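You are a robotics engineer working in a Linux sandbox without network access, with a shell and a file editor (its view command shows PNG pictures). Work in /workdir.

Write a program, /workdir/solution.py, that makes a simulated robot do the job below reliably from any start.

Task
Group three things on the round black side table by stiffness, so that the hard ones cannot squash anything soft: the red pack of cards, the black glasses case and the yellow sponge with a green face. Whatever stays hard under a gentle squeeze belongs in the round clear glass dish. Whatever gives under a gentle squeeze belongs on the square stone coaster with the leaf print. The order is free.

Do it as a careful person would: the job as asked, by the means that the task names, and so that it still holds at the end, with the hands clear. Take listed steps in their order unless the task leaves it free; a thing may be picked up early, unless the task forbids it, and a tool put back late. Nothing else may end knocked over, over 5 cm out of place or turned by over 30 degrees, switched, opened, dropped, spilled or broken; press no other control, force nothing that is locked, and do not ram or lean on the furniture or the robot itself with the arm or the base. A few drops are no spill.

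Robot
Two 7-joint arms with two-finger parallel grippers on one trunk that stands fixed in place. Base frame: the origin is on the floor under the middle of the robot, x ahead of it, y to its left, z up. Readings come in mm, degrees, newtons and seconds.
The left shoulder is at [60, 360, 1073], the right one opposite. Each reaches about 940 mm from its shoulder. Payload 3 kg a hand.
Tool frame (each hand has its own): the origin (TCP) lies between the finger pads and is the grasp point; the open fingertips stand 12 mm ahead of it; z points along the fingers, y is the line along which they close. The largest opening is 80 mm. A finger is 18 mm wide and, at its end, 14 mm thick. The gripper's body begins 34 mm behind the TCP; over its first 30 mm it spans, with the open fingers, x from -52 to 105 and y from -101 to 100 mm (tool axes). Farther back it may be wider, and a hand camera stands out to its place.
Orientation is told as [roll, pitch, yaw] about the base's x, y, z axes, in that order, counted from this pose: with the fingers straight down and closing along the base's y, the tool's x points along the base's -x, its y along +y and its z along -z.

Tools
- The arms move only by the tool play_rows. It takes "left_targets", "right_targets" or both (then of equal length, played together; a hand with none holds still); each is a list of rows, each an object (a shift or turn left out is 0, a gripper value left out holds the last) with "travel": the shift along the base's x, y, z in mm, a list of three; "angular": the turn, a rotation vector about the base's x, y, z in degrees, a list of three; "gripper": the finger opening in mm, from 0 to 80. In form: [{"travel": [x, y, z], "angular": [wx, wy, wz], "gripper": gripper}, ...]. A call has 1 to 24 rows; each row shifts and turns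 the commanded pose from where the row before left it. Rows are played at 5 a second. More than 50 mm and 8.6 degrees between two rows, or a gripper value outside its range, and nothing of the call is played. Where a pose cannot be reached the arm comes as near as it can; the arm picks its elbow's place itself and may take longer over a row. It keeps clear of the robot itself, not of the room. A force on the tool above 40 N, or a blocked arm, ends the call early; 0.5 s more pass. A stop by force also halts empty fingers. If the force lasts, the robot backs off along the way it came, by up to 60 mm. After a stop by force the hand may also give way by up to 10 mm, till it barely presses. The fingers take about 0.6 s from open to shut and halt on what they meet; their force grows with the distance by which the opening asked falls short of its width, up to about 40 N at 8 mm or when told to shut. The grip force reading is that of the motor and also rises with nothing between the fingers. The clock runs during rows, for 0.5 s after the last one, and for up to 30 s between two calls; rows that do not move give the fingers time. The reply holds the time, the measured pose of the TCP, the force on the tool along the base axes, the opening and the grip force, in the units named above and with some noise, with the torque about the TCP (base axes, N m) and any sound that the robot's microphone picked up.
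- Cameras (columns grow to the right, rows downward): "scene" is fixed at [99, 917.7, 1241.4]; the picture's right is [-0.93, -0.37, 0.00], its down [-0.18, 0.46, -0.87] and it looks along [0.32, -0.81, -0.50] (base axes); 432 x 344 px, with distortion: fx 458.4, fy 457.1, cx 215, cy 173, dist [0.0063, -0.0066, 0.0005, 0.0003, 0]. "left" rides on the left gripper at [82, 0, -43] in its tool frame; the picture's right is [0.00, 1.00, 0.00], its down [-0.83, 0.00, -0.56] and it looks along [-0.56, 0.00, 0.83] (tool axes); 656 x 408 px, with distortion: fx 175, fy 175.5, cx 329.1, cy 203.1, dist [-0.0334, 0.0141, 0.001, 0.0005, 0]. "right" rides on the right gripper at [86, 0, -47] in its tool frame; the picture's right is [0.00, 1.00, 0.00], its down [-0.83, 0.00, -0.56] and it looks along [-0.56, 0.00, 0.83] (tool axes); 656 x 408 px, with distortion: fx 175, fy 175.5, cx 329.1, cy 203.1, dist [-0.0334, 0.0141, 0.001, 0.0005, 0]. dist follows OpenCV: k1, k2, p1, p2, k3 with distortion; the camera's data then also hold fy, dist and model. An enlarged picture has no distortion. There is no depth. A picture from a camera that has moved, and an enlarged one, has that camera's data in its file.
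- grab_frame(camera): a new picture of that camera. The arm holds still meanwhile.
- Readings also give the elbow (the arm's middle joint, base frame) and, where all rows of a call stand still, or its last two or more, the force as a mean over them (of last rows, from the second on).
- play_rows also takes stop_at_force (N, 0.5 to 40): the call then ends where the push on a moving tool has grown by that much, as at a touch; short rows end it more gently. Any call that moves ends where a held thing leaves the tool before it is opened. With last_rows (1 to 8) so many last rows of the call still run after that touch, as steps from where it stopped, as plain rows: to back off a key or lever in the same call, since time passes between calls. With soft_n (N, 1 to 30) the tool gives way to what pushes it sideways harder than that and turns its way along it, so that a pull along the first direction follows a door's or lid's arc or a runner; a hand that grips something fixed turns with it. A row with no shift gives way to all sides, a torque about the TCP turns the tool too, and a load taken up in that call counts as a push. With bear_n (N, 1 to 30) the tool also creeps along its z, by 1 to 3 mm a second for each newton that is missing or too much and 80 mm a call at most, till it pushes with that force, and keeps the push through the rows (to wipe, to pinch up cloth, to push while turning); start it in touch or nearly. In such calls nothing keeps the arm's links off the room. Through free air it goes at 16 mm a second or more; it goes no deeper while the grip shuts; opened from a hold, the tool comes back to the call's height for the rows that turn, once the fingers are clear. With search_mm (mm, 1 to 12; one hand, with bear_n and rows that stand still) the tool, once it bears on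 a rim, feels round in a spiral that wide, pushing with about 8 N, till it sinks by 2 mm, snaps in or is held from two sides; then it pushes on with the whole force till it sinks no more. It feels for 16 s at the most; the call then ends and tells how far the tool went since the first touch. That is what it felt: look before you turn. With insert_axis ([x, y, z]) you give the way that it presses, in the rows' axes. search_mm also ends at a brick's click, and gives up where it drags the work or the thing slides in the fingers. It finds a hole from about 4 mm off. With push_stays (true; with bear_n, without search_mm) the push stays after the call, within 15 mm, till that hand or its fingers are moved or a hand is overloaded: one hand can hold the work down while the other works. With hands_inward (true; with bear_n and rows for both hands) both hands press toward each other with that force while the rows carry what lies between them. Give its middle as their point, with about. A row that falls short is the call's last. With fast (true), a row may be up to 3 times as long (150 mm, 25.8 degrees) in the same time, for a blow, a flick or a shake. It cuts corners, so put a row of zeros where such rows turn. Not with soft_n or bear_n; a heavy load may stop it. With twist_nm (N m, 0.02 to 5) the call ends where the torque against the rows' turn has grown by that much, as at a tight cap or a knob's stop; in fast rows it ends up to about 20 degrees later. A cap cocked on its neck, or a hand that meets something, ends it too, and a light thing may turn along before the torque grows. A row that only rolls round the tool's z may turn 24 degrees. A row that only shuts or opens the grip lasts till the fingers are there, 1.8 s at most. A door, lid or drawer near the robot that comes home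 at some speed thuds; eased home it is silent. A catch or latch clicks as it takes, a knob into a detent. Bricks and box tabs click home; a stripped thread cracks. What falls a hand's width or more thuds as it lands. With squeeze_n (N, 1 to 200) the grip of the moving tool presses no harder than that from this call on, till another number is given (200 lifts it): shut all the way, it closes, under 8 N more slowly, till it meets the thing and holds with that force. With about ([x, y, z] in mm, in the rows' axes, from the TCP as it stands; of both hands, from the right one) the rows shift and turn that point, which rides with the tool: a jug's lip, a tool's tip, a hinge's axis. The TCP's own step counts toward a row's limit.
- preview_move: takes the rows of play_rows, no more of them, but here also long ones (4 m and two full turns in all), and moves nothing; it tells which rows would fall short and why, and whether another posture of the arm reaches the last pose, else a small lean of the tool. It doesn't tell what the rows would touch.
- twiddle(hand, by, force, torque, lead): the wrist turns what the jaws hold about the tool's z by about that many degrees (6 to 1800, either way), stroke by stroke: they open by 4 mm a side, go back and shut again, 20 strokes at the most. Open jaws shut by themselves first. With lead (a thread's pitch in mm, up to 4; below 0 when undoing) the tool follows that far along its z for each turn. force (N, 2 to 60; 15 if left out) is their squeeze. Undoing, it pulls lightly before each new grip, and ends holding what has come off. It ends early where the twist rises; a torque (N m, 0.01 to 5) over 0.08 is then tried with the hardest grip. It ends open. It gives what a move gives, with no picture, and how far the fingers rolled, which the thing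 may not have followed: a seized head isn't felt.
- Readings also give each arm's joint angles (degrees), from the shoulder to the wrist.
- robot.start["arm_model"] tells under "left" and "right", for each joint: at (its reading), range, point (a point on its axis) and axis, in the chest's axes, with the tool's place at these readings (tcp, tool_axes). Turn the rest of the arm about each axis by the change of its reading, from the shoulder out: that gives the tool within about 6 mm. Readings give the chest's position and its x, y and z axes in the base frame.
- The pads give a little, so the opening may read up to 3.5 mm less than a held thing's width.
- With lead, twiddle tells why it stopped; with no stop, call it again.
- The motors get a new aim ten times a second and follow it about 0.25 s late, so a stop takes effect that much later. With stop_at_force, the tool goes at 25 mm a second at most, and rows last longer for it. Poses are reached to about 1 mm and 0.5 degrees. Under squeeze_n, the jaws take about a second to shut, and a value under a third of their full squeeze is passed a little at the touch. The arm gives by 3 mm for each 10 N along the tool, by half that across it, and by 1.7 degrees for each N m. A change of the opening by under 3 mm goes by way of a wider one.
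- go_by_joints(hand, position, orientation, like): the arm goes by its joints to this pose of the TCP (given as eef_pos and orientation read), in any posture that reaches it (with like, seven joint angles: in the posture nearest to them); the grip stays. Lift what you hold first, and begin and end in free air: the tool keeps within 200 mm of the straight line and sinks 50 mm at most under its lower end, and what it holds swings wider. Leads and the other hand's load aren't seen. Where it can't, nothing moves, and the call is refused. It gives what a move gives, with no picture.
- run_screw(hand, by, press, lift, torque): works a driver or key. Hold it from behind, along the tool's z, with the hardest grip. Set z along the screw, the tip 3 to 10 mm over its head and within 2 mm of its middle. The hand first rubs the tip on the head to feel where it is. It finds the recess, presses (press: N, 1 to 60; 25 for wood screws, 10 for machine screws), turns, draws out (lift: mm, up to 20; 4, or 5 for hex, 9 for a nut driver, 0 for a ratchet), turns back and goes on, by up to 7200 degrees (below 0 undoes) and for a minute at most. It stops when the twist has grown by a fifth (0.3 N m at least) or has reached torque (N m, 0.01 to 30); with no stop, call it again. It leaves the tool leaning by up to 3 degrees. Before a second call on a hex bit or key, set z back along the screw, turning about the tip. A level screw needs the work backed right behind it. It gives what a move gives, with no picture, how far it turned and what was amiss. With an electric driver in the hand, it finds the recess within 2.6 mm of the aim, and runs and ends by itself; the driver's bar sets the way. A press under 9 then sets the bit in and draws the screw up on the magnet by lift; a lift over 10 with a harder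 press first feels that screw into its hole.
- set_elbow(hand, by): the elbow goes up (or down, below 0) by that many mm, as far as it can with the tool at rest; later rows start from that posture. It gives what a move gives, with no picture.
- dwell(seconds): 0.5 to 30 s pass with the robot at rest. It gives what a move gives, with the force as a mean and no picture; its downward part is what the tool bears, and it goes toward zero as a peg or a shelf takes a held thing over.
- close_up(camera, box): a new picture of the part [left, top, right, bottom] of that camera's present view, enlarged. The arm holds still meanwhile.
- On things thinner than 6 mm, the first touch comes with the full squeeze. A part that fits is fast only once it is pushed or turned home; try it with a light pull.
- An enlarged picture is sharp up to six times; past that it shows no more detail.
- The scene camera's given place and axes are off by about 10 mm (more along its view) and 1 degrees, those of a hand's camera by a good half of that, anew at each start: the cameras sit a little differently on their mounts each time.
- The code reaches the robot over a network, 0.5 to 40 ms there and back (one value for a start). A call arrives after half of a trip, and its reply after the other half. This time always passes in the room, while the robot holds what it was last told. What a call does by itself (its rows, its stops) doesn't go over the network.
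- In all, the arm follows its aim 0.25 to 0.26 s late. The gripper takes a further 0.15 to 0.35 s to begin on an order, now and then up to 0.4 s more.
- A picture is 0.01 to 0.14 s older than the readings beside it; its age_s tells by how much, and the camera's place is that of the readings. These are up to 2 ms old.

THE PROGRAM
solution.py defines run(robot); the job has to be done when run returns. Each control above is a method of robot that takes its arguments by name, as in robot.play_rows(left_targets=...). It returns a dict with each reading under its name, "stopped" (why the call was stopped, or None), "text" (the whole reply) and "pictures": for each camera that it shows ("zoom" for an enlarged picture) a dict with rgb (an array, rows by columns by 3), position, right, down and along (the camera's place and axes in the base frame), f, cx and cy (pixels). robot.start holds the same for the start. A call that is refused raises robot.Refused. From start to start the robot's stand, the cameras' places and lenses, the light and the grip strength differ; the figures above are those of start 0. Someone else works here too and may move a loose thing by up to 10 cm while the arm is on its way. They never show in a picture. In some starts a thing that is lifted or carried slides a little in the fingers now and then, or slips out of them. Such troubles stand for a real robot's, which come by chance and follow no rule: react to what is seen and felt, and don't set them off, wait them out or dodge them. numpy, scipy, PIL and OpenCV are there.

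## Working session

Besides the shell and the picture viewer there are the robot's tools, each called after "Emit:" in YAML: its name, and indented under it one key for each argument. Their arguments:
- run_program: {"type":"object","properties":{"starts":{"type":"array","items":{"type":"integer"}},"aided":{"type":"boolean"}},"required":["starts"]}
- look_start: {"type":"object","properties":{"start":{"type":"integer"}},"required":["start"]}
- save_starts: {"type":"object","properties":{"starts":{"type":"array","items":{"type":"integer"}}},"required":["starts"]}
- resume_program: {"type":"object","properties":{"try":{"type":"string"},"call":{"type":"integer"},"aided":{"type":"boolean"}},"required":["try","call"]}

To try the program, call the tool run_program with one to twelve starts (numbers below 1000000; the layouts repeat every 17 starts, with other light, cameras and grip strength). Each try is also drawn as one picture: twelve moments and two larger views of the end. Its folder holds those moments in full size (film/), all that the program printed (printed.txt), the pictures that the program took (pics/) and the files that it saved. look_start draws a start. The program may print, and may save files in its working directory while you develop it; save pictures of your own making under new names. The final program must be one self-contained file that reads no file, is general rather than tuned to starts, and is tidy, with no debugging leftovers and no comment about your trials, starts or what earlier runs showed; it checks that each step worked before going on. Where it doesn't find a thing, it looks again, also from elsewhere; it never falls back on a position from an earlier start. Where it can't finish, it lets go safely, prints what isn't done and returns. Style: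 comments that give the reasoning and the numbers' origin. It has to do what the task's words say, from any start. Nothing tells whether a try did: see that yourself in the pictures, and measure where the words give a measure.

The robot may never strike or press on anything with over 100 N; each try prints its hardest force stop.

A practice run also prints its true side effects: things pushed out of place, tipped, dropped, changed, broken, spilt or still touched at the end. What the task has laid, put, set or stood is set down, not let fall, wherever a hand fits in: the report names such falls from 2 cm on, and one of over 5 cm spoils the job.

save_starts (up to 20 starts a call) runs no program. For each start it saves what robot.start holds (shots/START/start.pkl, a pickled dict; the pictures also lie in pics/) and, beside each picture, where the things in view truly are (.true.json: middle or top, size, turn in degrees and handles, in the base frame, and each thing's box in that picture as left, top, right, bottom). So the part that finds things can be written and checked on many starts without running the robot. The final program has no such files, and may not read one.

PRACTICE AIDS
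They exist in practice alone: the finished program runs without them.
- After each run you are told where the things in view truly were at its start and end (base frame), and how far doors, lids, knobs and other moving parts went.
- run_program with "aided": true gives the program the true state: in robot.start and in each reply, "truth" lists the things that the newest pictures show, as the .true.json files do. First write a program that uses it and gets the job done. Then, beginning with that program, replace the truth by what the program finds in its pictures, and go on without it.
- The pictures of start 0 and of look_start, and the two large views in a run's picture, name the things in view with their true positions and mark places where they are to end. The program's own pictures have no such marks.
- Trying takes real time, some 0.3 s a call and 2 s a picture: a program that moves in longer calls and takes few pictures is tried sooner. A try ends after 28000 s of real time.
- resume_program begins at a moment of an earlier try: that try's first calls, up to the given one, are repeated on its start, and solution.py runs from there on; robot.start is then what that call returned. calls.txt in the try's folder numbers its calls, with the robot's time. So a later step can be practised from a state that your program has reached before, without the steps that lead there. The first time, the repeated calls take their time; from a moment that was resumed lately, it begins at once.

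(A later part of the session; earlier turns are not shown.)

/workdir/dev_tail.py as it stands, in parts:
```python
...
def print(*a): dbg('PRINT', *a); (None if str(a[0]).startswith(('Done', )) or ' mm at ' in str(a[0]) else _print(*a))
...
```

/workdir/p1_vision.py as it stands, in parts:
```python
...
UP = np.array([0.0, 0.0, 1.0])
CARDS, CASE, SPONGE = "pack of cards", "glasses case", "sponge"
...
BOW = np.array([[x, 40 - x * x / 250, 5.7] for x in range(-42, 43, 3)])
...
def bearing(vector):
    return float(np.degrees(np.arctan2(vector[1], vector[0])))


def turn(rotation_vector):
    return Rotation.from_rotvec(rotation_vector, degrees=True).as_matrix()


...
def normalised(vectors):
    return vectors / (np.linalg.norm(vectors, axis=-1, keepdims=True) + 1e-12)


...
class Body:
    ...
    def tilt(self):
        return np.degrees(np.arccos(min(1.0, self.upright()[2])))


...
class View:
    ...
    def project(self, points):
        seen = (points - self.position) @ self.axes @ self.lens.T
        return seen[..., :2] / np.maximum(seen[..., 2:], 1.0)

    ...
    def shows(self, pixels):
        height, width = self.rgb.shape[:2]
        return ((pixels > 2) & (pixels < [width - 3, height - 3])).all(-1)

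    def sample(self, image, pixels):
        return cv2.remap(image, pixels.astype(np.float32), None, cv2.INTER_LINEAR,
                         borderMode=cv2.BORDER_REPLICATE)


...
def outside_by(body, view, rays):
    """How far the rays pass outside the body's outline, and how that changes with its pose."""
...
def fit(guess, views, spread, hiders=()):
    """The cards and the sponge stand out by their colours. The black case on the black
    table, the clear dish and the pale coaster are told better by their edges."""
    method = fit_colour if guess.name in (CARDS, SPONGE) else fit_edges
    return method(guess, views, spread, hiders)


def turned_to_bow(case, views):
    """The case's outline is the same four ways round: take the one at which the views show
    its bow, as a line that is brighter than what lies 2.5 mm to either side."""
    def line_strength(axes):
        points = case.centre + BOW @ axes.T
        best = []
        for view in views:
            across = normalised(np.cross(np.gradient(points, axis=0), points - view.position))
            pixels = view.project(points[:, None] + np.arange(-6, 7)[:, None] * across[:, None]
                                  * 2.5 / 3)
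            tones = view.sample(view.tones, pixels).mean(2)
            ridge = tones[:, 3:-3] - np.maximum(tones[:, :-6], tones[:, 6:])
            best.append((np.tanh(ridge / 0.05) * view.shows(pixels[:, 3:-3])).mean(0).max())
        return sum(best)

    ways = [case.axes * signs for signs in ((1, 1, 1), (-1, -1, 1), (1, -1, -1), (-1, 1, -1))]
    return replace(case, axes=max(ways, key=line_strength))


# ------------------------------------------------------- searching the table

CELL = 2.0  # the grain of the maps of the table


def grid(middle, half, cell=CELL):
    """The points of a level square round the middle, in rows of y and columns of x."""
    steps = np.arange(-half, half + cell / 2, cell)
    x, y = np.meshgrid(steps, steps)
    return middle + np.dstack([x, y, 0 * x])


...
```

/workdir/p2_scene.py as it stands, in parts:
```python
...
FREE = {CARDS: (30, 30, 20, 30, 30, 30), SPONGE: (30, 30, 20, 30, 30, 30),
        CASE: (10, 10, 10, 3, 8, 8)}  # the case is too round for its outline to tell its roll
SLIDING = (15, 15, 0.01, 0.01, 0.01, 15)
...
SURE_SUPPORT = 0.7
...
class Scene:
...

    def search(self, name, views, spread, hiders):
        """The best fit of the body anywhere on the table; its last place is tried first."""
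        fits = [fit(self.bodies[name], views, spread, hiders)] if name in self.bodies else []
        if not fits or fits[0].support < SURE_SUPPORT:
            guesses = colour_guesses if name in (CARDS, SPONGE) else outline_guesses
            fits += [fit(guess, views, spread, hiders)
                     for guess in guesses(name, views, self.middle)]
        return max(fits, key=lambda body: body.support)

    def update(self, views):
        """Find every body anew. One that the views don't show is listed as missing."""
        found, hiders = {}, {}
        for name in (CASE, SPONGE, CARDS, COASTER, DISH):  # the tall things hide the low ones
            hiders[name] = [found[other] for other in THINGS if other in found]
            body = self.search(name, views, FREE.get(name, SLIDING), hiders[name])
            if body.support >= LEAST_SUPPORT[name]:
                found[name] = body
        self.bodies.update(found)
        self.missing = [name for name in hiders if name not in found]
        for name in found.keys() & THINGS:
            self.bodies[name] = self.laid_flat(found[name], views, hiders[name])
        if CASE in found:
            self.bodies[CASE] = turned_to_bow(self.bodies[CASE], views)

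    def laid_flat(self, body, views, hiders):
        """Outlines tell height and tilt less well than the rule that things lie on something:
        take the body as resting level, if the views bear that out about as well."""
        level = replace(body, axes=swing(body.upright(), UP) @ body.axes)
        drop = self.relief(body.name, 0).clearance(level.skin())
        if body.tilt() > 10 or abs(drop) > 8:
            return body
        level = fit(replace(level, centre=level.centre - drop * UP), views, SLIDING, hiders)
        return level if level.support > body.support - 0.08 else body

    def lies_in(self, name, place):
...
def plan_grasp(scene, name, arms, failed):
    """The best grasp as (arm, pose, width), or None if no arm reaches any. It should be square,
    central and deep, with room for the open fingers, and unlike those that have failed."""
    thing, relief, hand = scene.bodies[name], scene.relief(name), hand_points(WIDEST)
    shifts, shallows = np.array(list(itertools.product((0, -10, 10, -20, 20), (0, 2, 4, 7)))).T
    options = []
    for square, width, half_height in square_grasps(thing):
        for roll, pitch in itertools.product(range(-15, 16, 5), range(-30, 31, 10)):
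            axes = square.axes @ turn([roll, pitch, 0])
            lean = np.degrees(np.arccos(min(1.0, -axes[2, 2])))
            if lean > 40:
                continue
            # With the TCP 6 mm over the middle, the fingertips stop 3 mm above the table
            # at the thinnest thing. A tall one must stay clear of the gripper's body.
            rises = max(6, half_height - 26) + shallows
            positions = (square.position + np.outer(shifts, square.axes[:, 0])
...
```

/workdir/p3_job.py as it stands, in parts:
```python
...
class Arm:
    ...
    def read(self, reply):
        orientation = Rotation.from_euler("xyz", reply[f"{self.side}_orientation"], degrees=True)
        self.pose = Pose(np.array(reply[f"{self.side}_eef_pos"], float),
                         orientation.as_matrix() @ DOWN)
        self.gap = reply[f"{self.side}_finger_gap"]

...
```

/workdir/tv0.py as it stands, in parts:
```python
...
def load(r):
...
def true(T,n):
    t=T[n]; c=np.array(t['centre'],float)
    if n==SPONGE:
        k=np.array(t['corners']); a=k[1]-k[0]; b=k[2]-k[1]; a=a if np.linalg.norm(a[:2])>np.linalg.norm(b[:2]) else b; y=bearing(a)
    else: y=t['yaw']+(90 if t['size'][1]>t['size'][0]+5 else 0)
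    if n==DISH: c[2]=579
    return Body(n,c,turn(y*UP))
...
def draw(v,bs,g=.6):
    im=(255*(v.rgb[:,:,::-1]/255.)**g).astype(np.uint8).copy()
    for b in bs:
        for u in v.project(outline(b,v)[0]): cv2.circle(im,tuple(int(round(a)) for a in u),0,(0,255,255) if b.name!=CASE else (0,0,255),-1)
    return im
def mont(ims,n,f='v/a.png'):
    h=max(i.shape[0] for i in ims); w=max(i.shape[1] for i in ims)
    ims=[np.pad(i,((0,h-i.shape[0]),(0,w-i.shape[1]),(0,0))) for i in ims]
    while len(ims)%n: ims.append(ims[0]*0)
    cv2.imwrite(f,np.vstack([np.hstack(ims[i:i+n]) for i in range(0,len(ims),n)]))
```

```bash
CHECK = ((130, 18, 40, 300), (-90, 18, 40, 300))

GENTLE_SQUEEZES = (2, 5, 8)  # about what two fingertips use to try a fruit
FIRM_GRIP = 25
TOUCH = 2  # more than the force reading's noise, and about what slides the dish
HEADROOM = 18  # under a carried thing: it may slide a little, and shouldn't have far to fall
MOST_TRIES = 8  # for each thing
TIDYING_TRIES = 4  # after so many, a thing that is in its place is left as it lies


class Job:
    def __init__(self, robot):
        self.robot = robot
        self.arms = [Arm(robot, "left"), Arm(robot, "right")]
        self.arm = self.arms[0]
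        self.scene = None
        self.places = {}  # where each thing belongs, once it has been squeezed
        self.tries = dict.fromkeys(THINGS, 0)
        self.failed_grasps = []

    def use(self, arm, table_height):
        for other in self.arms:
            if other is not arm:
                other.park(table_height)
        self.arm = arm

    # Looking

    def find_table(self):
        """Views that show the cards and the sponge: those of the start, else more."""
        views = [View(picture, camera) for camera, picture in self.robot.start["pictures"].items()]
        for arm, ahead in itertools.product(self.arms, (400, 600)):
            if rough_places(views):
                break
            # From shoulder height, turned so that the camera looks outward and inward in turn.
            axes = turn(arm.sign * (500 - ahead) * 0.6 * UP) @ turn([0, 20, 0]) @ DOWN
            arm.go(Pose(np.array([ahead, arm.sign * 200, arm.shoulder[2] - 80]), axes))
            views.append(arm.look_around())
        if not rough_places(views):
            raise Setback("the things are not in sight")
        return views

    def survey(self):
        """Look at the table from all round, calibrate the cameras on it, and find everything."""
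        first_views, far, near = self.find_table(), [], []

        def estimate(views):
            cards, sponge = rough_places(views) or rough_places(first_views)
            return (cards + sponge) / 2 - 15 * UP, cards - 15 * UP

        for arm in self.arms:
            arm.grip(WIDEST, 0)
            middle, cards = estimate(first_views + far)
            self.use(arm, middle[2])
            far += [arm.look_from(viewpoint, middle, TABLE_RADIUS + 10)
                    for viewpoint in SURVEY[arm.side]]
            # The print on the cards gives the calibration its best spots.
            middle, cards = estimate(far)
            near.append(arm.look_from(NEAR_VIEW[arm.side], (middle + cards) / 2, 140))
        mounts = calibrate(far + near)
        for arm in self.arms:
            arm.mount = mounts[arm.side]
        self.scene = Scene(far, estimate(far)[0])
        if self.scene.missing:
            self.look_over()

    def look_over(self):
        """Find everything anew, with more and wider views if two don't show it all."""
        arm, scene = self.arm, self.scene
        views = [arm.look_from(viewpoint, scene.middle, TABLE_RADIUS) for viewpoint in CHECK]
        scene.update(views)
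        if scene.missing:
            scene.update([arm.look_from(viewpoint, scene.middle, TABLE_RADIUS + 60)
                          for viewpoint in SURVEY[arm.side]] + views)

    # Choosing

    def is_done(self, name):
        return (name in self.places and name not in self.scene.missing
                and self.scene.lies_in(name, self.places[name]))

    def others_to_come(self, name):
        """Whether another thing may still have to go into the dish."""
        return any(self.places.get(other, DISH) == DISH and not self.is_done(other)
                   and other not in self.scene.missing for other in THINGS if other != name)

    def needs_moving(self, name):
        scene = self.scene
        if name in scene.missing or self.tries[name] >= MOST_TRIES:
            return False
        if not self.is_done(name):
            return True
        if self.tries[name] >= TIDYING_TRIES or scene.is_covered(name):
            return False
        place = self.places[name]
        crowding = place == DISH and self.others_to_come(name) and not scene.leaves_room(name)
        return crowding or not scene.lies_well(name, place)

    def next_thing(self):
        """What lies on top goes first, then what takes up the dish or the coaster. Of the rest
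        the thinnest is next: the fingers can set a thick thing beside it, but not the reverse."""
        scene = self.scene
        return min(filter(self.needs_moving, THINGS), default=None, key=lambda name: (
            scene.is_covered(name),
            not (scene.lies_in(name, DISH) or scene.lies_in(name, COASTER)), SIZE[name][2]))

    # Handling

    def approach(self, name):
        """Bring the open fingers round the thing, with a last look from just above it."""
        scene, arms = self.scene, self.arms
        above_all = scene.relief().heights.max() + 12 + HEADROOM  # 12 to the fingertips
        hover = None
        for _ in range(4):
            plan = plan_grasp(scene, name, arms, self.failed_grasps)
            if plan is None:
                raise Setback("no arm reaches it")
            arm, grasp, width = plan
            back = max(45, (above_all - grasp.position[2]) / -grasp.axes[2, 2])
            last, hover = hover, grasp.moved(-back * grasp.axes[:, 2])
            self.use(arm, scene.middle[2])
            arms = [arm]
            if last is None:
                arm.go(hover.at_height(above_all + 70))
            if arm.go(hover) or arm.pose.differs_from(hover) > 6:
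                self.failed_grasps.append(grasp)
                raise Setback("the arm didn't get there")
            if last is not None and hover.differs_from(last) < 10:
                break
            thing = scene.bodies[name]
            others = [body for body in scene.bodies.values()
                      if body.name in THINGS and body.centre[2] > thing.centre[2]]
            seen = fit(thing, [arm.look(thing.centre, 105)], SLIDING, others)
            if seen.support < LEAST_SUPPORT[name] or level_distance(seen.centre, thing.centre) > 15:
                raise Setback("it isn't where it was seen")
            scene.bodies[name] = seen
        if arm.go(grasp, stop_at_force=2 * TOUCH):
            if np.linalg.norm(arm.pose.position - grasp.position) > 5:
                self.failed_grasps.append(grasp)
                raise Setback("the fingers met something on the way down")
            arm.go(arm.aim.moved(-2 * grasp.axes[:, 2]))  # so that they don't drag as they shut
        return grasp, width

    def squeeze(self, name, grasp, width):
        """Grip the thing, and feel whether it gives. Returns its width in the lightest grip."""
        arm = self.arm
        gaps = np.array([arm.grip(0, 1, squeeze_n=force) for force in GENTLE_SQUEEZES])
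        # The case is up to 12 mm narrower if the pads slide past its bow.
        if not width - 16 < gaps[0] < width + 5:
            self.failed_grasps.append(grasp)
            raise Setback(f"the fingers closed to {gaps[0]:.0f} mm instead of {width:.0f}")
        # The pads give about 1 mm over these forces, and a hard thing may settle once between
        # them. A soft one gives at each step, and ends well under its own width.
        soft = (np.diff(gaps) < -1.5).all() and gaps[-1] < min(width, SIZE[name][1]) - 7
        if name not in self.places:
            self.places[name] = COASTER if soft else DISH
            print(f"The {name} {'gives' if soft else 'stays hard'}: {gaps[0]:.0f} mm at "
                  f"{GENTLE_SQUEEZES[0]} N, {gaps[-1]:.0f} mm at {GENTLE_SQUEEZES[-1]} N.")
        if self.places[name] == DISH:
            arm.grip(0, 0.6, squeeze_n=FIRM_GRIP)
        return gaps[0]

    def carry_to(self, goal, **options):
        """Move with a thing in the fingers, which shut as soon as it leaves them."""
        gap = self.arm.gap
        stopped = self.arm.go(goal, **options)
        if self.arm.gap < 0.6 * gap or "left the tool" in (stopped or ""):
            raise Setback("it slipped out of the fingers")
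        return stopped

    def check_place(self, place, hold):
        """Look past the held thing: is the place still where it was? Else follow it."""
        arm, scene = self.arm, self.scene
        last = scene.bodies[place]
        hiders = [arm.pose.carrying(hold)] + [
            scene.bodies[name] for name in THINGS if name != hold.name and name in scene.bodies]
        seen = scene.search(place, [arm.look_around()], SLIDING, hiders)
        if seen.support < LEAST_SUPPORT[place]:
            return False
        if level_distance(seen.centre, last.centre) < 8:
            scene.bodies[place] = seen
            return True
        return False

    def transport(self, name, opening):
        """Carry the gripped thing over its place; gives the pose at which it should rest."""
        arm, scene, place = self.arm, self.scene, self.places[name]
        origin, thing = arm.aim, scene.bodies[name]
        # The shutting pads have turned the thing square to them.
        axes = origin.axes.T @ thing.axes
        across = axes[:, abs(axes[1]).argmax()]
        hold = replace(thing, centre=(thing.centre - origin.position) @ origin.axes,
                       axes=swing(across * np.sign(across[1]), np.array([0, 1.0, 0])) @ axes)
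        leave_room = place == DISH and self.others_to_come(name) and not any(
            self.is_done(other) and self.places[other] == DISH for other in THINGS if other != name)
        release = plan_release(scene, hold, place, arm, opening, leave_room)
        if release is None:
            raise Setback(f"this arm doesn't reach the {place}")
        height = scene.relief(name).heights.max() + HEADROOM + max(
            pose.position[2] - pose.carrying(hold).bottom() for pose in (origin, release))
        if self.carry_to(origin.at_height(height), step=20):
            raise Setback("it didn't lift freely")
        stopped = self.carry_to(release.at_height(height), step=20)
        # A place that can't be seen past the thing gets a look with empty hands. If that keeps
        # happening, the last sight of it stands, and the touch will tell.
        if stopped or not (self.check_place(place, hold) or self.tries[name] > 2):
            self.carry_to(origin.at_height(height), step=20)
            raise Setback(f"the way is blocked, or the {place} has moved")
        scene.bodies[name] = release.carrying(hold)
        return release

    def set_down(self, release):
        """Lower the thing till it rests."""
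        lowest = release.at_height(self.scene.middle[2])
        self.carry_to(lowest, step=4, stop_at_force=TOUCH)
        if self.arm.pose.position[2] > release.position[2] + 12:
            # It hangs lower or askew in the fingers, or has caught on an edge: ease it home.
            self.carry_to(release, step=4, stop_at_force=3 * TOUCH)

    def withdraw(self, opening, seconds):
        """Open the fingers, and draw them back slowly enough not to take anything along."""
        arm = self.arm
        arm.grip(opening, seconds, squeeze_n=200)
        arm.go(arm.aim.moved(-50 * arm.aim.axes[:, 2]), step=10)
        arm.go(arm.aim.at_height(max(arm.aim.position[2], self.scene.middle[2] + 130)))
        arm.grip(WIDEST, 0)

    def let_go(self):
        """After a setback: leave whatever is still in the fingers on what lies below, and rise."""
        arm = self.arm
        arm.play([{}] * 5)  # time for fingers that have lost their thing to shut
        if 5 < arm.gap < WIDEST - 3:
            arm.go(arm.aim.at_height(self.scene.middle[2]), step=4, stop_at_force=TOUCH)
            self.withdraw(WIDEST, 2)
        else:
            self.withdraw(arm.gap if arm.gap <= 5 else WIDEST, 0)

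    def move(self, name):
        grasp, width = self.approach(name)
        gap = self.squeeze(name, grasp, width)
        # A soft thing needs the fingers wide open, and time to swell back, or it rides up on
        # them. Beside a hard one they open only a little, to keep off the dish's wall.
        soft = self.places[name] == COASTER
        opening = WIDEST if soft else min(WIDEST, gap + 8)
        self.set_down(self.transport(name, opening))
        self.withdraw(opening, 2 if soft else 0.4)

    def work(self):
        self.survey()
        while not {DISH, COASTER} - self.scene.bodies.keys():
            name = self.next_thing()
            if name is None:
                return
            self.tries[name] += 1
            try:
                self.move(name)
            except Setback as setback:
                print(f"The {name} needs another try: {setback}.")
                self.let_go()
            self.look_over()
        raise Setback("the dish or the coaster is not in sight")

    def report(self):
        for name in THINGS:
            if self.scene is None or name in self.scene.missing:
                print(f"NOT DONE: the {name} was not found.")
            elif not self.is_done(name):
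                print(f"NOT DONE: the {name} is not in its place.")
            else:
                print(f"Done: the {name} rests in its place, the {self.places[name]}.")


def run(robot):
    job = Job(robot)
    try:
        job.work()
    except (Setback, robot.Refused) as trouble:
        print(f"Stopping: {trouble}.")
        if job.scene is not None:
            job.let_go()
    if job.scene is not None:
        for arm in job.arms:
            arm.park(job.scene.middle[2])
    job.report()
E
cat > dev_tail.py <<'E'


# ======================= DEV ONLY =======================
import pickle as _pk, time as _time, traceback as _tb
_dbg = open('dbg.txt', 'w', buffering=1)
_print = print
def dbg(*a): _print(*a, file=_dbg)
def print(*a): dbg('PRINT', *a); (None if str(a[0]).startswith(('Done', )) or ' mm at ' in str(a[0]) else _print(*a))
np.set_printoptions(linewidth=200, suppress=True, precision=1)
_LOG, _T, _J, _TAG = [], {}, [], ['']
class _Proxy:
    def __init__(s, r): s.r = r; s.start = r.start; s.Refused = r.Refused; s.note(r.start)
    def note(s, o):
        for t in o.get('truth', []):
            if t['name'] in (CARDS, CASE, SPONGE, DISH, COASTER): _T[t['name']] = t
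    def __getattr__(s, n):
        def f(**k):
            o = getattr(s.r, n)(**k); s.note(o)
            _LOG.append((n, _TAG[0], k, o))
            if n == 'play_rows':
                h = 'left' if 'left_targets' in k else 'right'
                dbg(' ', len(_LOG), _TAG[0], h[0], np.array(o[h + '_eef_pos']), np.array(o[h + '_orientation']).round(), 'gap', o[h + '_finger_gap'], 'F', o[h + '_contact_force'], 't', o['t'], k.get('squeeze_n', ''), (o['stopped'] or '')[:90])
            return o
        return f
def _show(b):
    t = _T.get(b.name); s = f"    {b.name} {b.centre} yaw {bearing(b.axes[:,0]):.0f} tilt {b.tilt():.0f} sup {b.support:.2f}"
    if t: s += f"  ERR {b.centre - t['centre'] - (22 * UP if b.name == DISH else 0)} true yaw {t.get('yaw')} tilt {t.get('tilt')}"
    return s
def _wrap(cls, n, after=None, tag=False):
    f = getattr(cls, n)
    def g(s, *a, **k):
        if tag: _TAG[0] = n + (' ' + a[0] if a and isinstance(a[0], str) else '')
        t0 = _time.process_time(); r = f(s, *a, **k)
        if after: after(s, a, r, _time.process_time() - t0)
        return r
    setattr(cls, n, g)
def _upd(s, a, r, dt):
    dbg('UPDATE', len(a[0]), 'views; middle', s.middle, 'missing', s.missing, 'cpu', round(dt, 1))
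    for b in s.bodies.values(): dbg(_show(b))
_wrap(Scene, 'update', _upd)
for _n in ('survey', 'look_over', 'squeeze', 'transport', 'set_down', 'withdraw', 'let_go'): _wrap(Job, _n, tag=True)
_wrap(Job, 'approach', lambda s, a, r, dt: dbg('GRASP', r[0].position, _show(s.scene.bodies[a[0]])), True)
_wrap(Job, 'check_place', lambda s, a, r, dt: dbg('PLACE', r, _show(s.scene.bodies[a[0]])), True)
_wrap(Job, 'set_down', lambda s, a, r, dt: dbg('TOUCH early', (s.arm.pose.position[2] - a[0].position[2]).round(1), 'planned', a[0].position))
#INJECT
_run = run
def run(robot):
    try: _run(_Proxy(robot))
    except Exception: dbg(_tb.format_exc()); raise
    finally: _pk.dump((robot.start, _LOG), open('log.pkl', 'wb'))
E
cat > build.sh <<'E'
#!/bin/sh
# ./build.sh [dev [inject.py]] -> solution.py
cat p1_vision.py p2_scene.py p3_job.py > core.py
cp core.py solution.py
if [ "$1" = dev ]; then
  if [ -n "$2" ]; then sed "/^#INJECT/r $2" dev_tail.py >> solution.py; else cat dev_tail.py >> solution.py; fi
fi
python -m py_compile solution.py
E
chmod +x build.sh && ./build.sh && sed -i 's/^from p1_vision import \*/from core import */' tv0.py && python - <<'E'
s=open('tv0.py').read()
s=s.replace("cal2.pkl","cal3.pkl").replace("m,P=calibrate(S);","m,P=calibrate(S),None;")
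open('tv0.py','w').write(s)
E
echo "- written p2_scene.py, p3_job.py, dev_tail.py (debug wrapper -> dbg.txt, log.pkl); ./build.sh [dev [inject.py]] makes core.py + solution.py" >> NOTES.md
cat > tv8.py <<'E'
from tv0 import *
E={}
for r in sorted(glob.glob('runs/006_*')):
    st,S,P,out=load(r); T0={t['name']:t for t in st['truth']}
    far=[S[i] for i in (0,1,2,4,6,7)]; t0=time.time()
    c,s=rough_places(far); sc=Scene(far,(c+s)/2-15*UP)
    def rec(tag,T):
        for n,b in sc.bodies.items():
            e=err(b,T); E.setdefault((tag,n),[]).append(e)
            if abs(e[:3]).max()>5 or abs(e[3])>5 or n in sc.missing: print('   ',r[9:],tag,n,e,n in sc.missing)
    rec('survey',T0); o=f"{r[9:]} {sc.middle-true(T0,DISH).centre*[1,1,0]} bow {bearing(sc.bodies[CASE].axes[:,1]):.0f} {sc.bodies[CASE].axes[2,2]:.0f} {time.time()-t0:.1f}s"
    for i in range(len(out)-1):
        if out[i][0].startswith('after') and out[i+1][0]==out[i][0]:
            t0=time.time(); sc.update([out[i][1],out[i+1][1]]); rec(out[i][0],out[i+1][2]); o+=f" | {bearing(sc.bodies[CASE].axes[:,1]):.0f} {sc.bodies[CASE].axes[2,2]:.0f} {time.time()-t0:.1f}s"
    print(o)
for k,e in E.items(): print(k,'mean',np.mean(e,0),'sd',np.std(e,0)[:5],'minsup',np.min(e,0)[-1].round())
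E
python tv8.py
```

```text
start10 [ 42.5 -67.9 536.9] bow 165 1 5.1s | 165 1 0.5s | 165 1 0.4s | 164 -1 2.2s
start11 [ 43.4 -67.6 534.8] bow 165 1 4.3s | 165 1 0.4s | 165 1 0.4s | -14 -1 2.2s
start12 [ 43.7 -68.3 535.7] bow 165 1 4.5s | 165 1 0.4s | 165 1 0.4s | 165 -1 2.2s
    start13 after pack of cards sponge [-0.9 -0.3  6.7 -0.2  7.3 70.1] False
    start13 after glasses case pack of cards [-4.  -0.2  8.5 -2.1 34.7 50.3] False
start13 [ 43.8 -67.8 535. ] bow 165 1 5.7s | 165 1 0.5s | 165 1 0.5s | 166 1 2.8s
start14 [ 43.1 -67.4 535.9] bow 165 1 5.5s | 164 1 0.9s | 165 1 0.6s | 165 1 0.7s | 165 1 1.0s | -15 -1 2.9s
start15 [ 43.1 -68.1 535.1] bow 165 1 5.9s | 165 1 0.6s | 165 1 0.6s | 165 1 2.8s
start16 [ 43.5 -68.3 535.6] bow 165 1 6.1s | 165 1 0.6s | 165 1 0.5s | 178 1 2.7s | -17 1 3.0s
    start17 after glasses case glasses case [  4.3   2.5  18.8  -2.  -27.   58.9] False
start17 [ 43.6 -67.9 534.9] bow 165 1 6.1s | 165 1 0.5s | 165 1 0.5s | -21 -1 3.0s
start18 [ 43.6 -67.3 535.6] bow 165 1 5.9s | 165 1 0.6s | 165 1 0.6s | 166 -1 2.9s
    start19 survey sponge [-0.5  0.1  6.   0.2  1.7 75.8] False
    start19 after pack of cards sponge [ 0.6 -1.8 10.1  0.7 21.7 78. ] False
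start19 [ 42.5 -67.5 535.7] bow 165 1 5.9s | 165 1 0.6s | 165 1 0.5s | 166 -1 3.1s
start8 [ 43.1 -68.  535.9] bow 165 1 6.0s | 165 1 0.5s | 165 1 0.6s | -14 -1 2.7s
    start9 after pack of cards sponge [-0.8 -0.6  9.6  0.7 22.  79.9] False
start9 [ 44.1 -67.8 534. ] bow 164 1 6.2s | 165 1 0.6s | 165 1 0.6s | -14 -1 2.8s
('survey', 'pack of cards') mean [-0.5  0.7  0.7  0.1  0.  82.9] sd [0.5 0.5 0.7 0.1 0. ] minsup 73.0
('survey', 'sponge') mean [-0.2 -0.5  2.   0.1  1.4 78.2] sd [0.5 0.4 2.  0.2 1.2] minsup 75.0
('survey', 'glasses case') mean [-0.1 -0.5  0.4 -0.3 -1.  92.9] sd [0.6 0.6 0.7 0.1 0. ] minsup 91.0
('survey', 'glass dish') mean [ 0.3 -0.3  0.4  0.   0.  88.1] sd [0.5 0.3 0.7 0.  0. ] minsup 81.0
('survey', 'stone coaster') mean [ 0.3 -0.   0.2 -0.2  0.  95.6] sd [0.3 0.5 0.7 0.2 0. ] minsup 88.0
('after sponge', 'pack of cards') mean [-0.3  0.2  0.7  0.3  0.  88.2] sd [0.7 0.7 0.7 0.1 0. ] minsup 81.0
('after sponge', 'sponge') mean [-0.4 -0.5  3.1  0.1  1.7 82.4] sd [0.5 0.7 0.7 0.3 1.3] minsup 81.0
('after sponge', 'glasses case') mean [-0.1 -0.5  0.4 -0.3 -1.  90. ] sd [0.4 0.7 0.7 0.1 0. ] minsup 80.0
('after sponge', 'glass dish') mean [ 0.3 -1.   0.4  0.   0.  87. ] sd [0.4 0.8 0.7 0.  0. ] minsup 79.0
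('after sponge', 'stone coaster') mean [ 0.6 -0.3  0.2 -0.2  0.  88.5] sd [0.9 0.7 0.7 0.2 0. ] minsup 67.0
('after pack of cards', 'pack of cards') mean [ 0.5 -0.4  0.7 -0.1  1.  82.1] sd [0.5 1.1 1.5 1.2 3.1] minsup 68.0
('after pack of cards', 'sponge') mean [-0.2 -0.9  3.5  0.3  9.2 81. ] sd [0.6 0.7 3.  0.3 6.7] minsup 70.0
('after pack of cards', 'glasses case') mean [-0.  -0.3  0.5 -0.3 -1.  86.7] sd [0.5 0.6 0.7 0.1 0. ] minsup 77.0
('after pack of cards', 'glass dish') mean [ 0.5 -1.   0.5  0.   0.  86.3] sd [0.5 0.8 0.7 0.  0. ] minsup 77.0
('after pack of cards', 'stone coaster') mean [ 0.8 -0.2  0.2 -0.   0.  84.1] sd [0.9 0.6 0.7 0.2 0. ] minsup 65.0
('after glasses case', 'pack of cards') mean [ 0.3 -0.1  0.5  0.1  4.3 80.7] sd [1.4 0.5 2.5 0.9 9.1] minsup 50.0
('after glasses case', 'sponge') mean [-0.4 -0.4  1.6  0.1  7.  81.8] sd [0.5 0.6 1.8 0.3 6.7] minsup 77.0
('after glasses case', 'glasses case') mean [ -0.2   1.1   0.7   0.5 -16.8  84.3] sd [ 1.5  0.9  5.7  1.1 40.4] minsup 59.0
('after glasses case', 'glass dish') mean [ 0.3 -0.   0.4  0.   0.  89. ] sd [0.6 0.5 0.7 0.  0. ] minsup 85.0
('after glasses case', 'stone coaster') mean [ 0.6  0.2  0.2  0.   0.  89.6] sd [0.5 0.6 0.7 0.2 0. ] minsup 76.0
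```

```bash
cd /workdir && export OMP_NUM_THREADS=1 && cat > tv9.py <<'E'
from tv0 import *
def line(case,axes,views,both=True):
    points = case.centre + BOW @ axes.T; best=[]
    for view in views:
        across = normalised(np.cross(np.gradient(points, axis=0), points - view.position))
        pixels = view.project(points[:, None] + np.arange(-6, 7)[:, None] * across[:, None] * 2.5 / 3)
        t = view.sample(view.tones, pixels).mean(2)
        ridge = abs(t[:,3:-3]-(t[:,:-6]+t[:,6:])/2)-abs(t[:,:-6]-t[:,6:])/2 if both else t[:, 3:-3] - np.maximum(t[:, :-6], t[:, 6:])
        best.append((np.tanh(ridge / 0.05) * view.shows(pixels[:, 3:-3])).mean(0).max())
    return np.mean(best)
ims=[]
for r in sorted(glob.glob('runs/006_*')):
    st,S,P,out=load(r); T0={t['name']:t for t in st['truth']}
    V=[out[-2][1],out[-1][1]]; T=out[-1][2]; g=true(T,CASE); g.centre+=[2,2,3]
    res=[]
    for roll in range(-90,90,15):
        b=max((fit(replace(g,axes=g.axes@turn([0,p,0])@turn([roll,0,0])),V,FREE[CASE]) for p in ((0,) if T[CASE]['tilt']<10 else (0,15,-15))),key=lambda b:b.support)
        for s in ((1, 1, 1), (-1, -1, 1), (1, -1, -1), (-1, 1, -1)):
            a=b.axes*s; res.append((b.support,line(b,a,V),roll,s,replace(b,axes=a)))
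    res.sort(key=lambda x:-(x[0]+.3*x[1]))
    print(r[9:],'true tilt',T[CASE]['tilt'],' | '.join(f"{x[0]:.2f} {x[1]:.2f} bow{bearing(x[4].axes[:,1]):.0f} tilt{np.degrees(np.arccos(x[4].axes[2,2])):.0f} dz{x[4].centre[2]-T[CASE]['centre'][2]:.0f}" for x in res[:3]))
    if r[-2:] in('17','14','16'):
        for v in V:
            b=res[0][4]; im=draw(v,[b]); 
            for u in v.project(b.centre+BOW@b.axes.T): cv2.circle(im,tuple(int(round(a)) for a in u),0,(0,255,0),-1)
            c=v.project(b.centre).astype(int); ims.append(cv2.resize(cv2.getRectSubPix(im,(200,200),tuple(map(float,c))),None,fx=2,fy=2))
mont(ims[::2]+ims[1::2],3)
E
python tv9.py
```

```text
start10 true tilt 5 0.90 0.91 bow166 tilt165 dz1 | 0.90 0.74 bow166 tilt15 dz1 | 0.84 0.93 bow165 tilt2 dz1
start11 true tilt 6 0.91 0.89 bow164 tilt165 dz-1 | 0.91 0.79 bow164 tilt15 dz-1 | 0.87 0.85 bow166 tilt3 dz-1
start12 true tilt 3 0.91 0.77 bow166 tilt166 dz-0 | 0.89 0.85 bow165 tilt3 dz0 | 0.89 0.64 bow165 tilt177 dz0
start13 true tilt 7 0.88 0.87 bow166 tilt164 dz-2 | 0.88 0.81 bow166 tilt16 dz-2 | 0.85 0.87 bow166 tilt2 dz-3
start14 true tilt 20 0.90 0.89 bow164 tilt152 dz1 | 0.87 0.94 bow164 tilt17 dz-2 | 0.90 0.83 bow164 tilt28 dz1
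start15 true tilt 3 0.86 0.92 bow164 tilt166 dz-1 | 0.87 0.88 bow165 tilt3 dz0 | 0.91 0.66 bow165 tilt17 dz-5
start16 true tilt 152 0.99 0.14 bow161 tilt30 dz-0 | 0.99 0.12 bow157 tilt43 dz5 | 0.99 0.09 bow-23 tilt43 dz5
start17 true tilt 27 0.85 0.30 bow167 tilt23 dz-2 | 0.80 0.43 bow-30 tilt33 dz2 | 0.82 0.35 bow171 tilt31 dz-1
start18 true tilt 1 0.86 0.62 bow-21 tilt43 dz4 | 0.90 0.35 bow165 tilt27 dz-3 | 0.85 0.48 bow-15 tilt179 dz-0
start19 true tilt 4 0.87 0.99 bow165 tilt166 dz2 | 0.86 0.85 bow167 tilt1 dz2 | 0.87 0.78 bow165 tilt14 dz2
start8 true tilt 4 0.91 0.92 bow165 tilt166 dz-0 | 0.90 0.84 bow166 tilt1 dz-2 | 0.89 0.84 bow164 tilt15 dz-1
start9 true tilt 5 0.87 0.94 bow164 tilt165 dz-1 | 0.87 0.76 bow164 tilt15 dz-1 | 0.87 0.74 bow165 tilt28 dz-4
```

View /workdir/v/a.png

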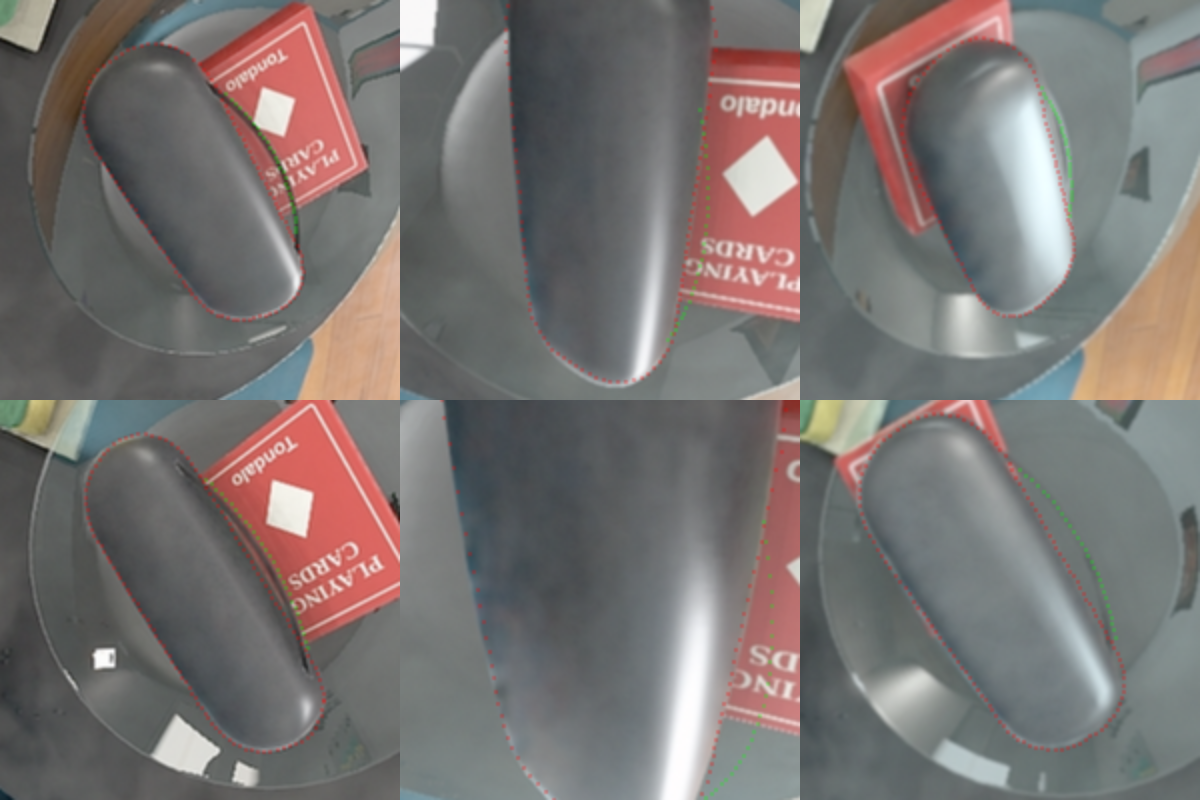

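```bash
cd /workdir && export OMP_NUM_THREADS=1 && python - <<'E'
def edit(f,pairs):
    s=open(f).read()
    for a,b in pairs:
        if isinstance(a,tuple):
            i=s.index(a[0]); j=s.index(a[1],i); s=s[:i]+b+s[j:]
        else:
            assert s.count(a)==1,(s.count(a),a); s=s.replace(a,b)
    open(f,'w').write(s)
open('ed.py','w').write('''def edit(f,pairs):
    s=open(f).read()
    for a,b in pairs:
        if isinstance(a,tuple):
            i=s.index(a[0]); j=s.index(a[1],i); s=s[:i]+b+s[j:]
        else:
            assert s.count(a)==1,(s.count(a),a); s=s.replace(a,b)
    open(f,'w').write(s)
''')
edit('p1_vision.py',[(('def turned_to_bow(','# ------------------------------------------------------- searching'),'''def turned_to_bow(case, views):
    """The case's outline is the same four ways round: take the one that puts its bow where the
    views show a thin line, brighter or darker than what lies 2.5 mm to either side."""
    def evidence(axes):
        points, total = case.centre + BOW @ axes.T, 0.0
        for view in views:
            rays = normalised(points - view.position)
            across = normalised(np.cross(np.gradient(points, axis=0), rays))
            offsets = np.linspace(-5, 5, 13)[:, None]  # three steps make 2.5 mm
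            pixels = view.project(points[:, None] + offsets * across[:, None])
            tones = view.sample(view.tones, pixels).mean(2)
            before, on, after = tones[:, :-6], tones[:, 3:-3], tones[:, 6:]
            line = np.maximum(on - np.maximum(before, after), np.minimum(before, after) - on)
            hidden = (outside_by(case, view, rays)[0] < 0) & (rays @ axes[:, 1] > 0)
            shown = view.shows(pixels[:, 6]) & ~hidden
            # Grain alone scores up to 0.3; less than that speaks against a bow in plain sight.
            total += (shown @ (np.tanh(line / 0.05) - 0.3)).max()
        return total

    ways = [case.axes * signs for signs in ((1, 1, 1), (-1, -1, 1), (1, -1, -1), (-1, 1, -1))]
    return replace(case, axes=max(ways, key=evidence))


def plainest(fits):
    """Of fits listed from the plainest explanation on, the first that is about the best."""
    best = max(body.support for body in fits)
    return next(body for body in fits if body.support > best - 0.07)


''')])
edit('p2_scene.py',[(('    def search(','    def update('),'''    def search(self, name, views, spread, hiders):
        """The best fit of the body anywhere on the table. Its last pose is tried first."""
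        def best_of(guesses):
            return max((fit(guess, views, spread, hiders) for guess in guesses),
                       key=lambda body: body.support)

        fits = []
        if name in self.bodies:
            fits = [fit(self.bodies[name], views, SLIDING, hiders), best_of([self.bodies[name]])]
        if not fits or plainest(fits).support < SURE_SUPPORT:
            guesses = colour_guesses if name in (CARDS, SPONGE) else outline_guesses
            fits.append(best_of(guesses(name, views, self.middle)))
        if name == CASE:
            case = plainest(fits)
            fits.append(best_of(replace(case, axes=case.axes @ turn([roll, 0, 0]))
                                for roll in (25, -25, 50, -50, 90)))
        return plainest(fits)

'''),
('if body.tilt() > 10 or abs(drop) > 8:','if body.tilt() > 25 or abs(drop) > 12:'),
('''        level = fit(replace(level, centre=level.centre - drop * UP), views, SLIDING, hiders)
        return level if level.support > body.support - 0.08 else body
''','''        level = replace(level, centre=level.centre - drop * UP)
        return plainest([fit(level, views, SLIDING, hiders), body])
'''),
('# the case is too round for its outline to tell its roll','# the case is too round for a fit to find its roll'),
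('range(-15, 16, 5), range(-30, 31, 10)','(0, -5, 5, -10, 10, -15, 15, -25, 25),\n                                             range(-30, 31, 10)')])
E
./build.sh dev && python tv8.py | cut -c1-150
```

```text
start10 [ 42.5 -67.9 536.9] bow 165 1 5.2s | 165 1 0.6s | 165 1 0.6s | 165 1 2.6s
start11 [ 43.4 -67.6 534.8] bow 165 1 5.6s | 165 1 0.6s | 165 1 0.6s | 166 1 2.6s
start12 [ 43.7 -68.3 535.7] bow 165 1 5.3s | 165 1 0.6s | 165 1 0.6s | 165 1 2.4s
start13 [ 43.8 -67.8 535. ] bow 165 1 5.3s | 165 1 0.6s | 165 1 0.8s | 166 1 2.6s
start14 [ 43.1 -67.4 535.9] bow 165 1 5.3s | 164 1 0.9s | 165 1 0.7s | 164 1 0.7s | 165 1 0.6s | 164 1 2.3s
start15 [ 43.1 -68.1 535.1] bow 165 1 5.2s | 165 1 0.6s | 165 1 0.6s | 165 1 2.4s
start16 [ 43.5 -68.3 535.6] bow 165 1 5.3s | 165 1 0.6s | 165 1 0.7s | 178 1 2.8s | -17 1 2.9s
    start17 after glasses case glasses case [  4.3   2.5  18.8  -2.  -27.   58.9] False
start17 [ 43.6 -67.9 534.9] bow 165 1 6.1s | 165 1 0.7s | 165 1 0.7s | 159 -1 3.0s
start18 [ 43.6 -67.3 535.6] bow 165 1 6.0s | 165 1 0.6s | 164 1 0.7s | -14 -1 2.9s
    start19 survey sponge [-0.5  0.1  6.   0.3  1.8 75.8] False
start19 [ 42.5 -67.5 535.7] bow 165 1 6.6s | 165 1 0.8s | 165 1 0.8s | 166 1 3.1s
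start8 [ 43.1 -68.  535.9] bow 165 1 6.3s | 165 1 0.7s | 165 1 0.7s | 166 1 3.0s
start9 [ 44.1 -67.8 534. ] bow 164 1 6.6s | 165 1 0.7s | 165 1 0.7s | 166 1 3.8s
('survey', 'pack of cards') mean [-0.5  0.7  0.7  0.1  0.  82.9] sd [0.5 0.5 0.7 0.1 0. ] minsup 73.0
('survey', 'sponge') mean [-0.2 -0.5  2.   0.1  1.4 78.3] sd [0.5 0.4 2.  0.2 1.3] minsup 75.0
('survey', 'glasses case') mean [-0.1 -0.5  0.4 -0.3 -1.  92.8] sd [0.6 0.6 0.7 0.1 0. ] minsup 90.0
('survey', 'glass dish') mean [ 0.3 -0.3  0.4  0.   0.  88.1] sd [0.5 0.3 0.7 0.  0. ] minsup 81.0
('survey', 'stone coaster') mean [ 0.3 -0.   0.2 -0.2  0.  95.6] sd [0.3 0.5 0.7 0.2 0. ] minsup 88.0
('after sponge', 'pack of cards') mean [-0.3  0.2  0.7  0.3  0.  88.2] sd [0.7 0.7 0.7 0.1 0. ] minsup 81.0
('after sponge', 'sponge') mean [-0.4 -0.5  3.1  0.1  1.7 82.4] sd [0.5 0.7 0.7 0.3 1.3] minsup 81.0
('after sponge', 'glasses case') mean [-0.1 -0.5  0.4 -0.3 -1.  90. ] sd [0.4 0.7 0.7 0.1 0. ] minsup 79.0
('after sponge', 'glass dish') mean [ 0.3 -1.   0.4  0.   0.  87. ] sd [0.4 0.8 0.7 0.  0. ] minsup 79.0
('after sponge', 'stone coaster') mean [ 0.6 -0.3  0.2 -0.2  0.  87.9] sd [0.9 0.7 0.7 0.2 0. ] minsup 67.0
('after pack of cards', 'pack of cards') mean [ 0.6 -0.5  0.6 -0.2  1.  81.9] sd [0.5 1.  1.4 1.2 3.2] minsup 68.0
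('after pack of cards', 'sponge') mean [-0.3 -0.6  3.   0.2  2.1 82.4] sd [0.6 0.6 0.7 0.3 1.5] minsup 67.0
('after pack of cards', 'glasses case') mean [-0.1 -0.3  0.6 -0.3 -0.9 87.3] sd [0.4 0.6 0.8 0.2 0.4] minsup 77.0
('after pack of cards', 'glass dish') mean [ 0.5 -1.   0.5  0.   0.  86.3] sd [0.5 0.8 0.7 0.  0. ] minsup 77.0
('after pack of cards', 'stone coaster') mean [ 0.9 -0.2  0.2 -0.   0.  84. ] sd [0.9 0.6 0.7 0.2 0. ] minsup 65.0
('after glasses case', 'pack of cards') mean [ 0.8 -0.2  0.6  0.2 -0.4 78.3] sd [0.7 0.6 1.  0.5 1.4] minsup 49.0
('after glasses case', 'sponge') mean [-0.4 -0.2  2.5  0.   1.3 82.4] sd [0.5 0.4 1.5 0.3 1.1] minsup 76.0
('after glasses case', 'glasses case') mean [ -0.1   1.    0.6   0.5 -14.7  85.9] sd [ 1.5  1.   5.5  0.9 41. ] minsup 59.0
('after glasses case', 'glass dish') mean [ 0.3 -0.   0.4  0.   0.  89. ] sd [0.6 0.5 0.7 0.  0. ] minsup 85.0
('after glasses case', 'stone coaster') mean [ 0.6  0.2  0.2  0.   0.  91.2] sd [0.5 0.6 0.7 0.3 0. ] minsup 77.0
```

Emit:
run_program:
  starts: [0,1,2]
  aided: true

```text
start 0: the program ran to its end; ended at 170 s after 89 calls; force stops 0; side effects: none; picture: runs/007_start0/film.png
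truly, at the start (base frame, mm): sponge middle [473.0, 94.0, 557.0]; stone coaster middle [465.0, -76.0, 540.0], turned -163.0 degrees; pack of cards middle [583.0, -95.0, 544.0], turned -45.0 degrees; glass dish middle [473.0, 94.0, 557.0], turned -160.0 degrees; glasses case middle [647.0, 32.0, 555.0], turned -105.0 degrees
truly, at the end (base frame, mm): sponge middle [464.0, -76.0, 561.0]; stone coaster middle [465.0, -76.0, 540.0], turned -163.0 degrees; pack of cards middle [498.0, 72.0, 556.0], turned -43.0 degrees; glass dish middle [474.0, 92.0, 557.0], turned -161.0 degrees; glasses case middle [456.0, 119.0, 572.0], turned -139.0 degrees

start 1: the program ran to its end; ended at 170 s after 87 calls; force stops 0; side effects: none; picture: runs/007_start1/film.png
truly, at the start (base frame, mm): sponge middle [508.0, 129.0, 557.0]; stone coaster middle [500.0, -40.0, 540.0], turned -163.0 degrees; pack of cards middle [619.0, -60.0, 544.0], turned -45.0 degrees; glass dish middle [508.0, 129.0, 557.0], turned -160.0 degrees; glasses case middle [682.0, 67.0, 555.0], turned -105.0 degrees
truly, at the end (base frame, mm): sponge middle [497.0, -42.0, 561.0]; stone coaster middle [500.0, -40.0, 540.0], turned -163.0 degrees; pack of cards middle [478.0, 146.0, 557.0], turned -28.0 degrees; glass dish middle [508.0, 129.0, 557.0], turned -160.0 degrees; glasses case middle [532.0, 119.0, 570.0], turned -113.0 degrees

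start 2: the program ran to its end; ended at 170 s after 88 calls; force stops 0; side effects: none; picture: runs/007_start2/film.png
truly, at the start (base frame, mm): sponge middle [544.0, 94.0, 557.0]; stone coaster middle [535.0, -76.0, 540.0], turned -163.0 degrees; pack of cards middle [654.0, -95.0, 544.0], turned -45.0 degrees; glass dish middle [544.0, 94.0, 557.0], turned -160.0 degrees; glasses case middle [718.0, 32.0, 555.0], turned -105.0 degrees
truly, at the end (base frame, mm): sponge middle [534.0, -77.0, 561.0]; stone coaster middle [535.0, -76.0, 540.0], turned -163.0 degrees; pack of cards middle [570.0, 74.0, 556.0], turned -41.0 degrees; glass dish middle [544.0, 94.0, 557.0], turned -160.0 degrees; glasses case middle [522.0, 115.0, 571.0], turned -130.0 degrees
```

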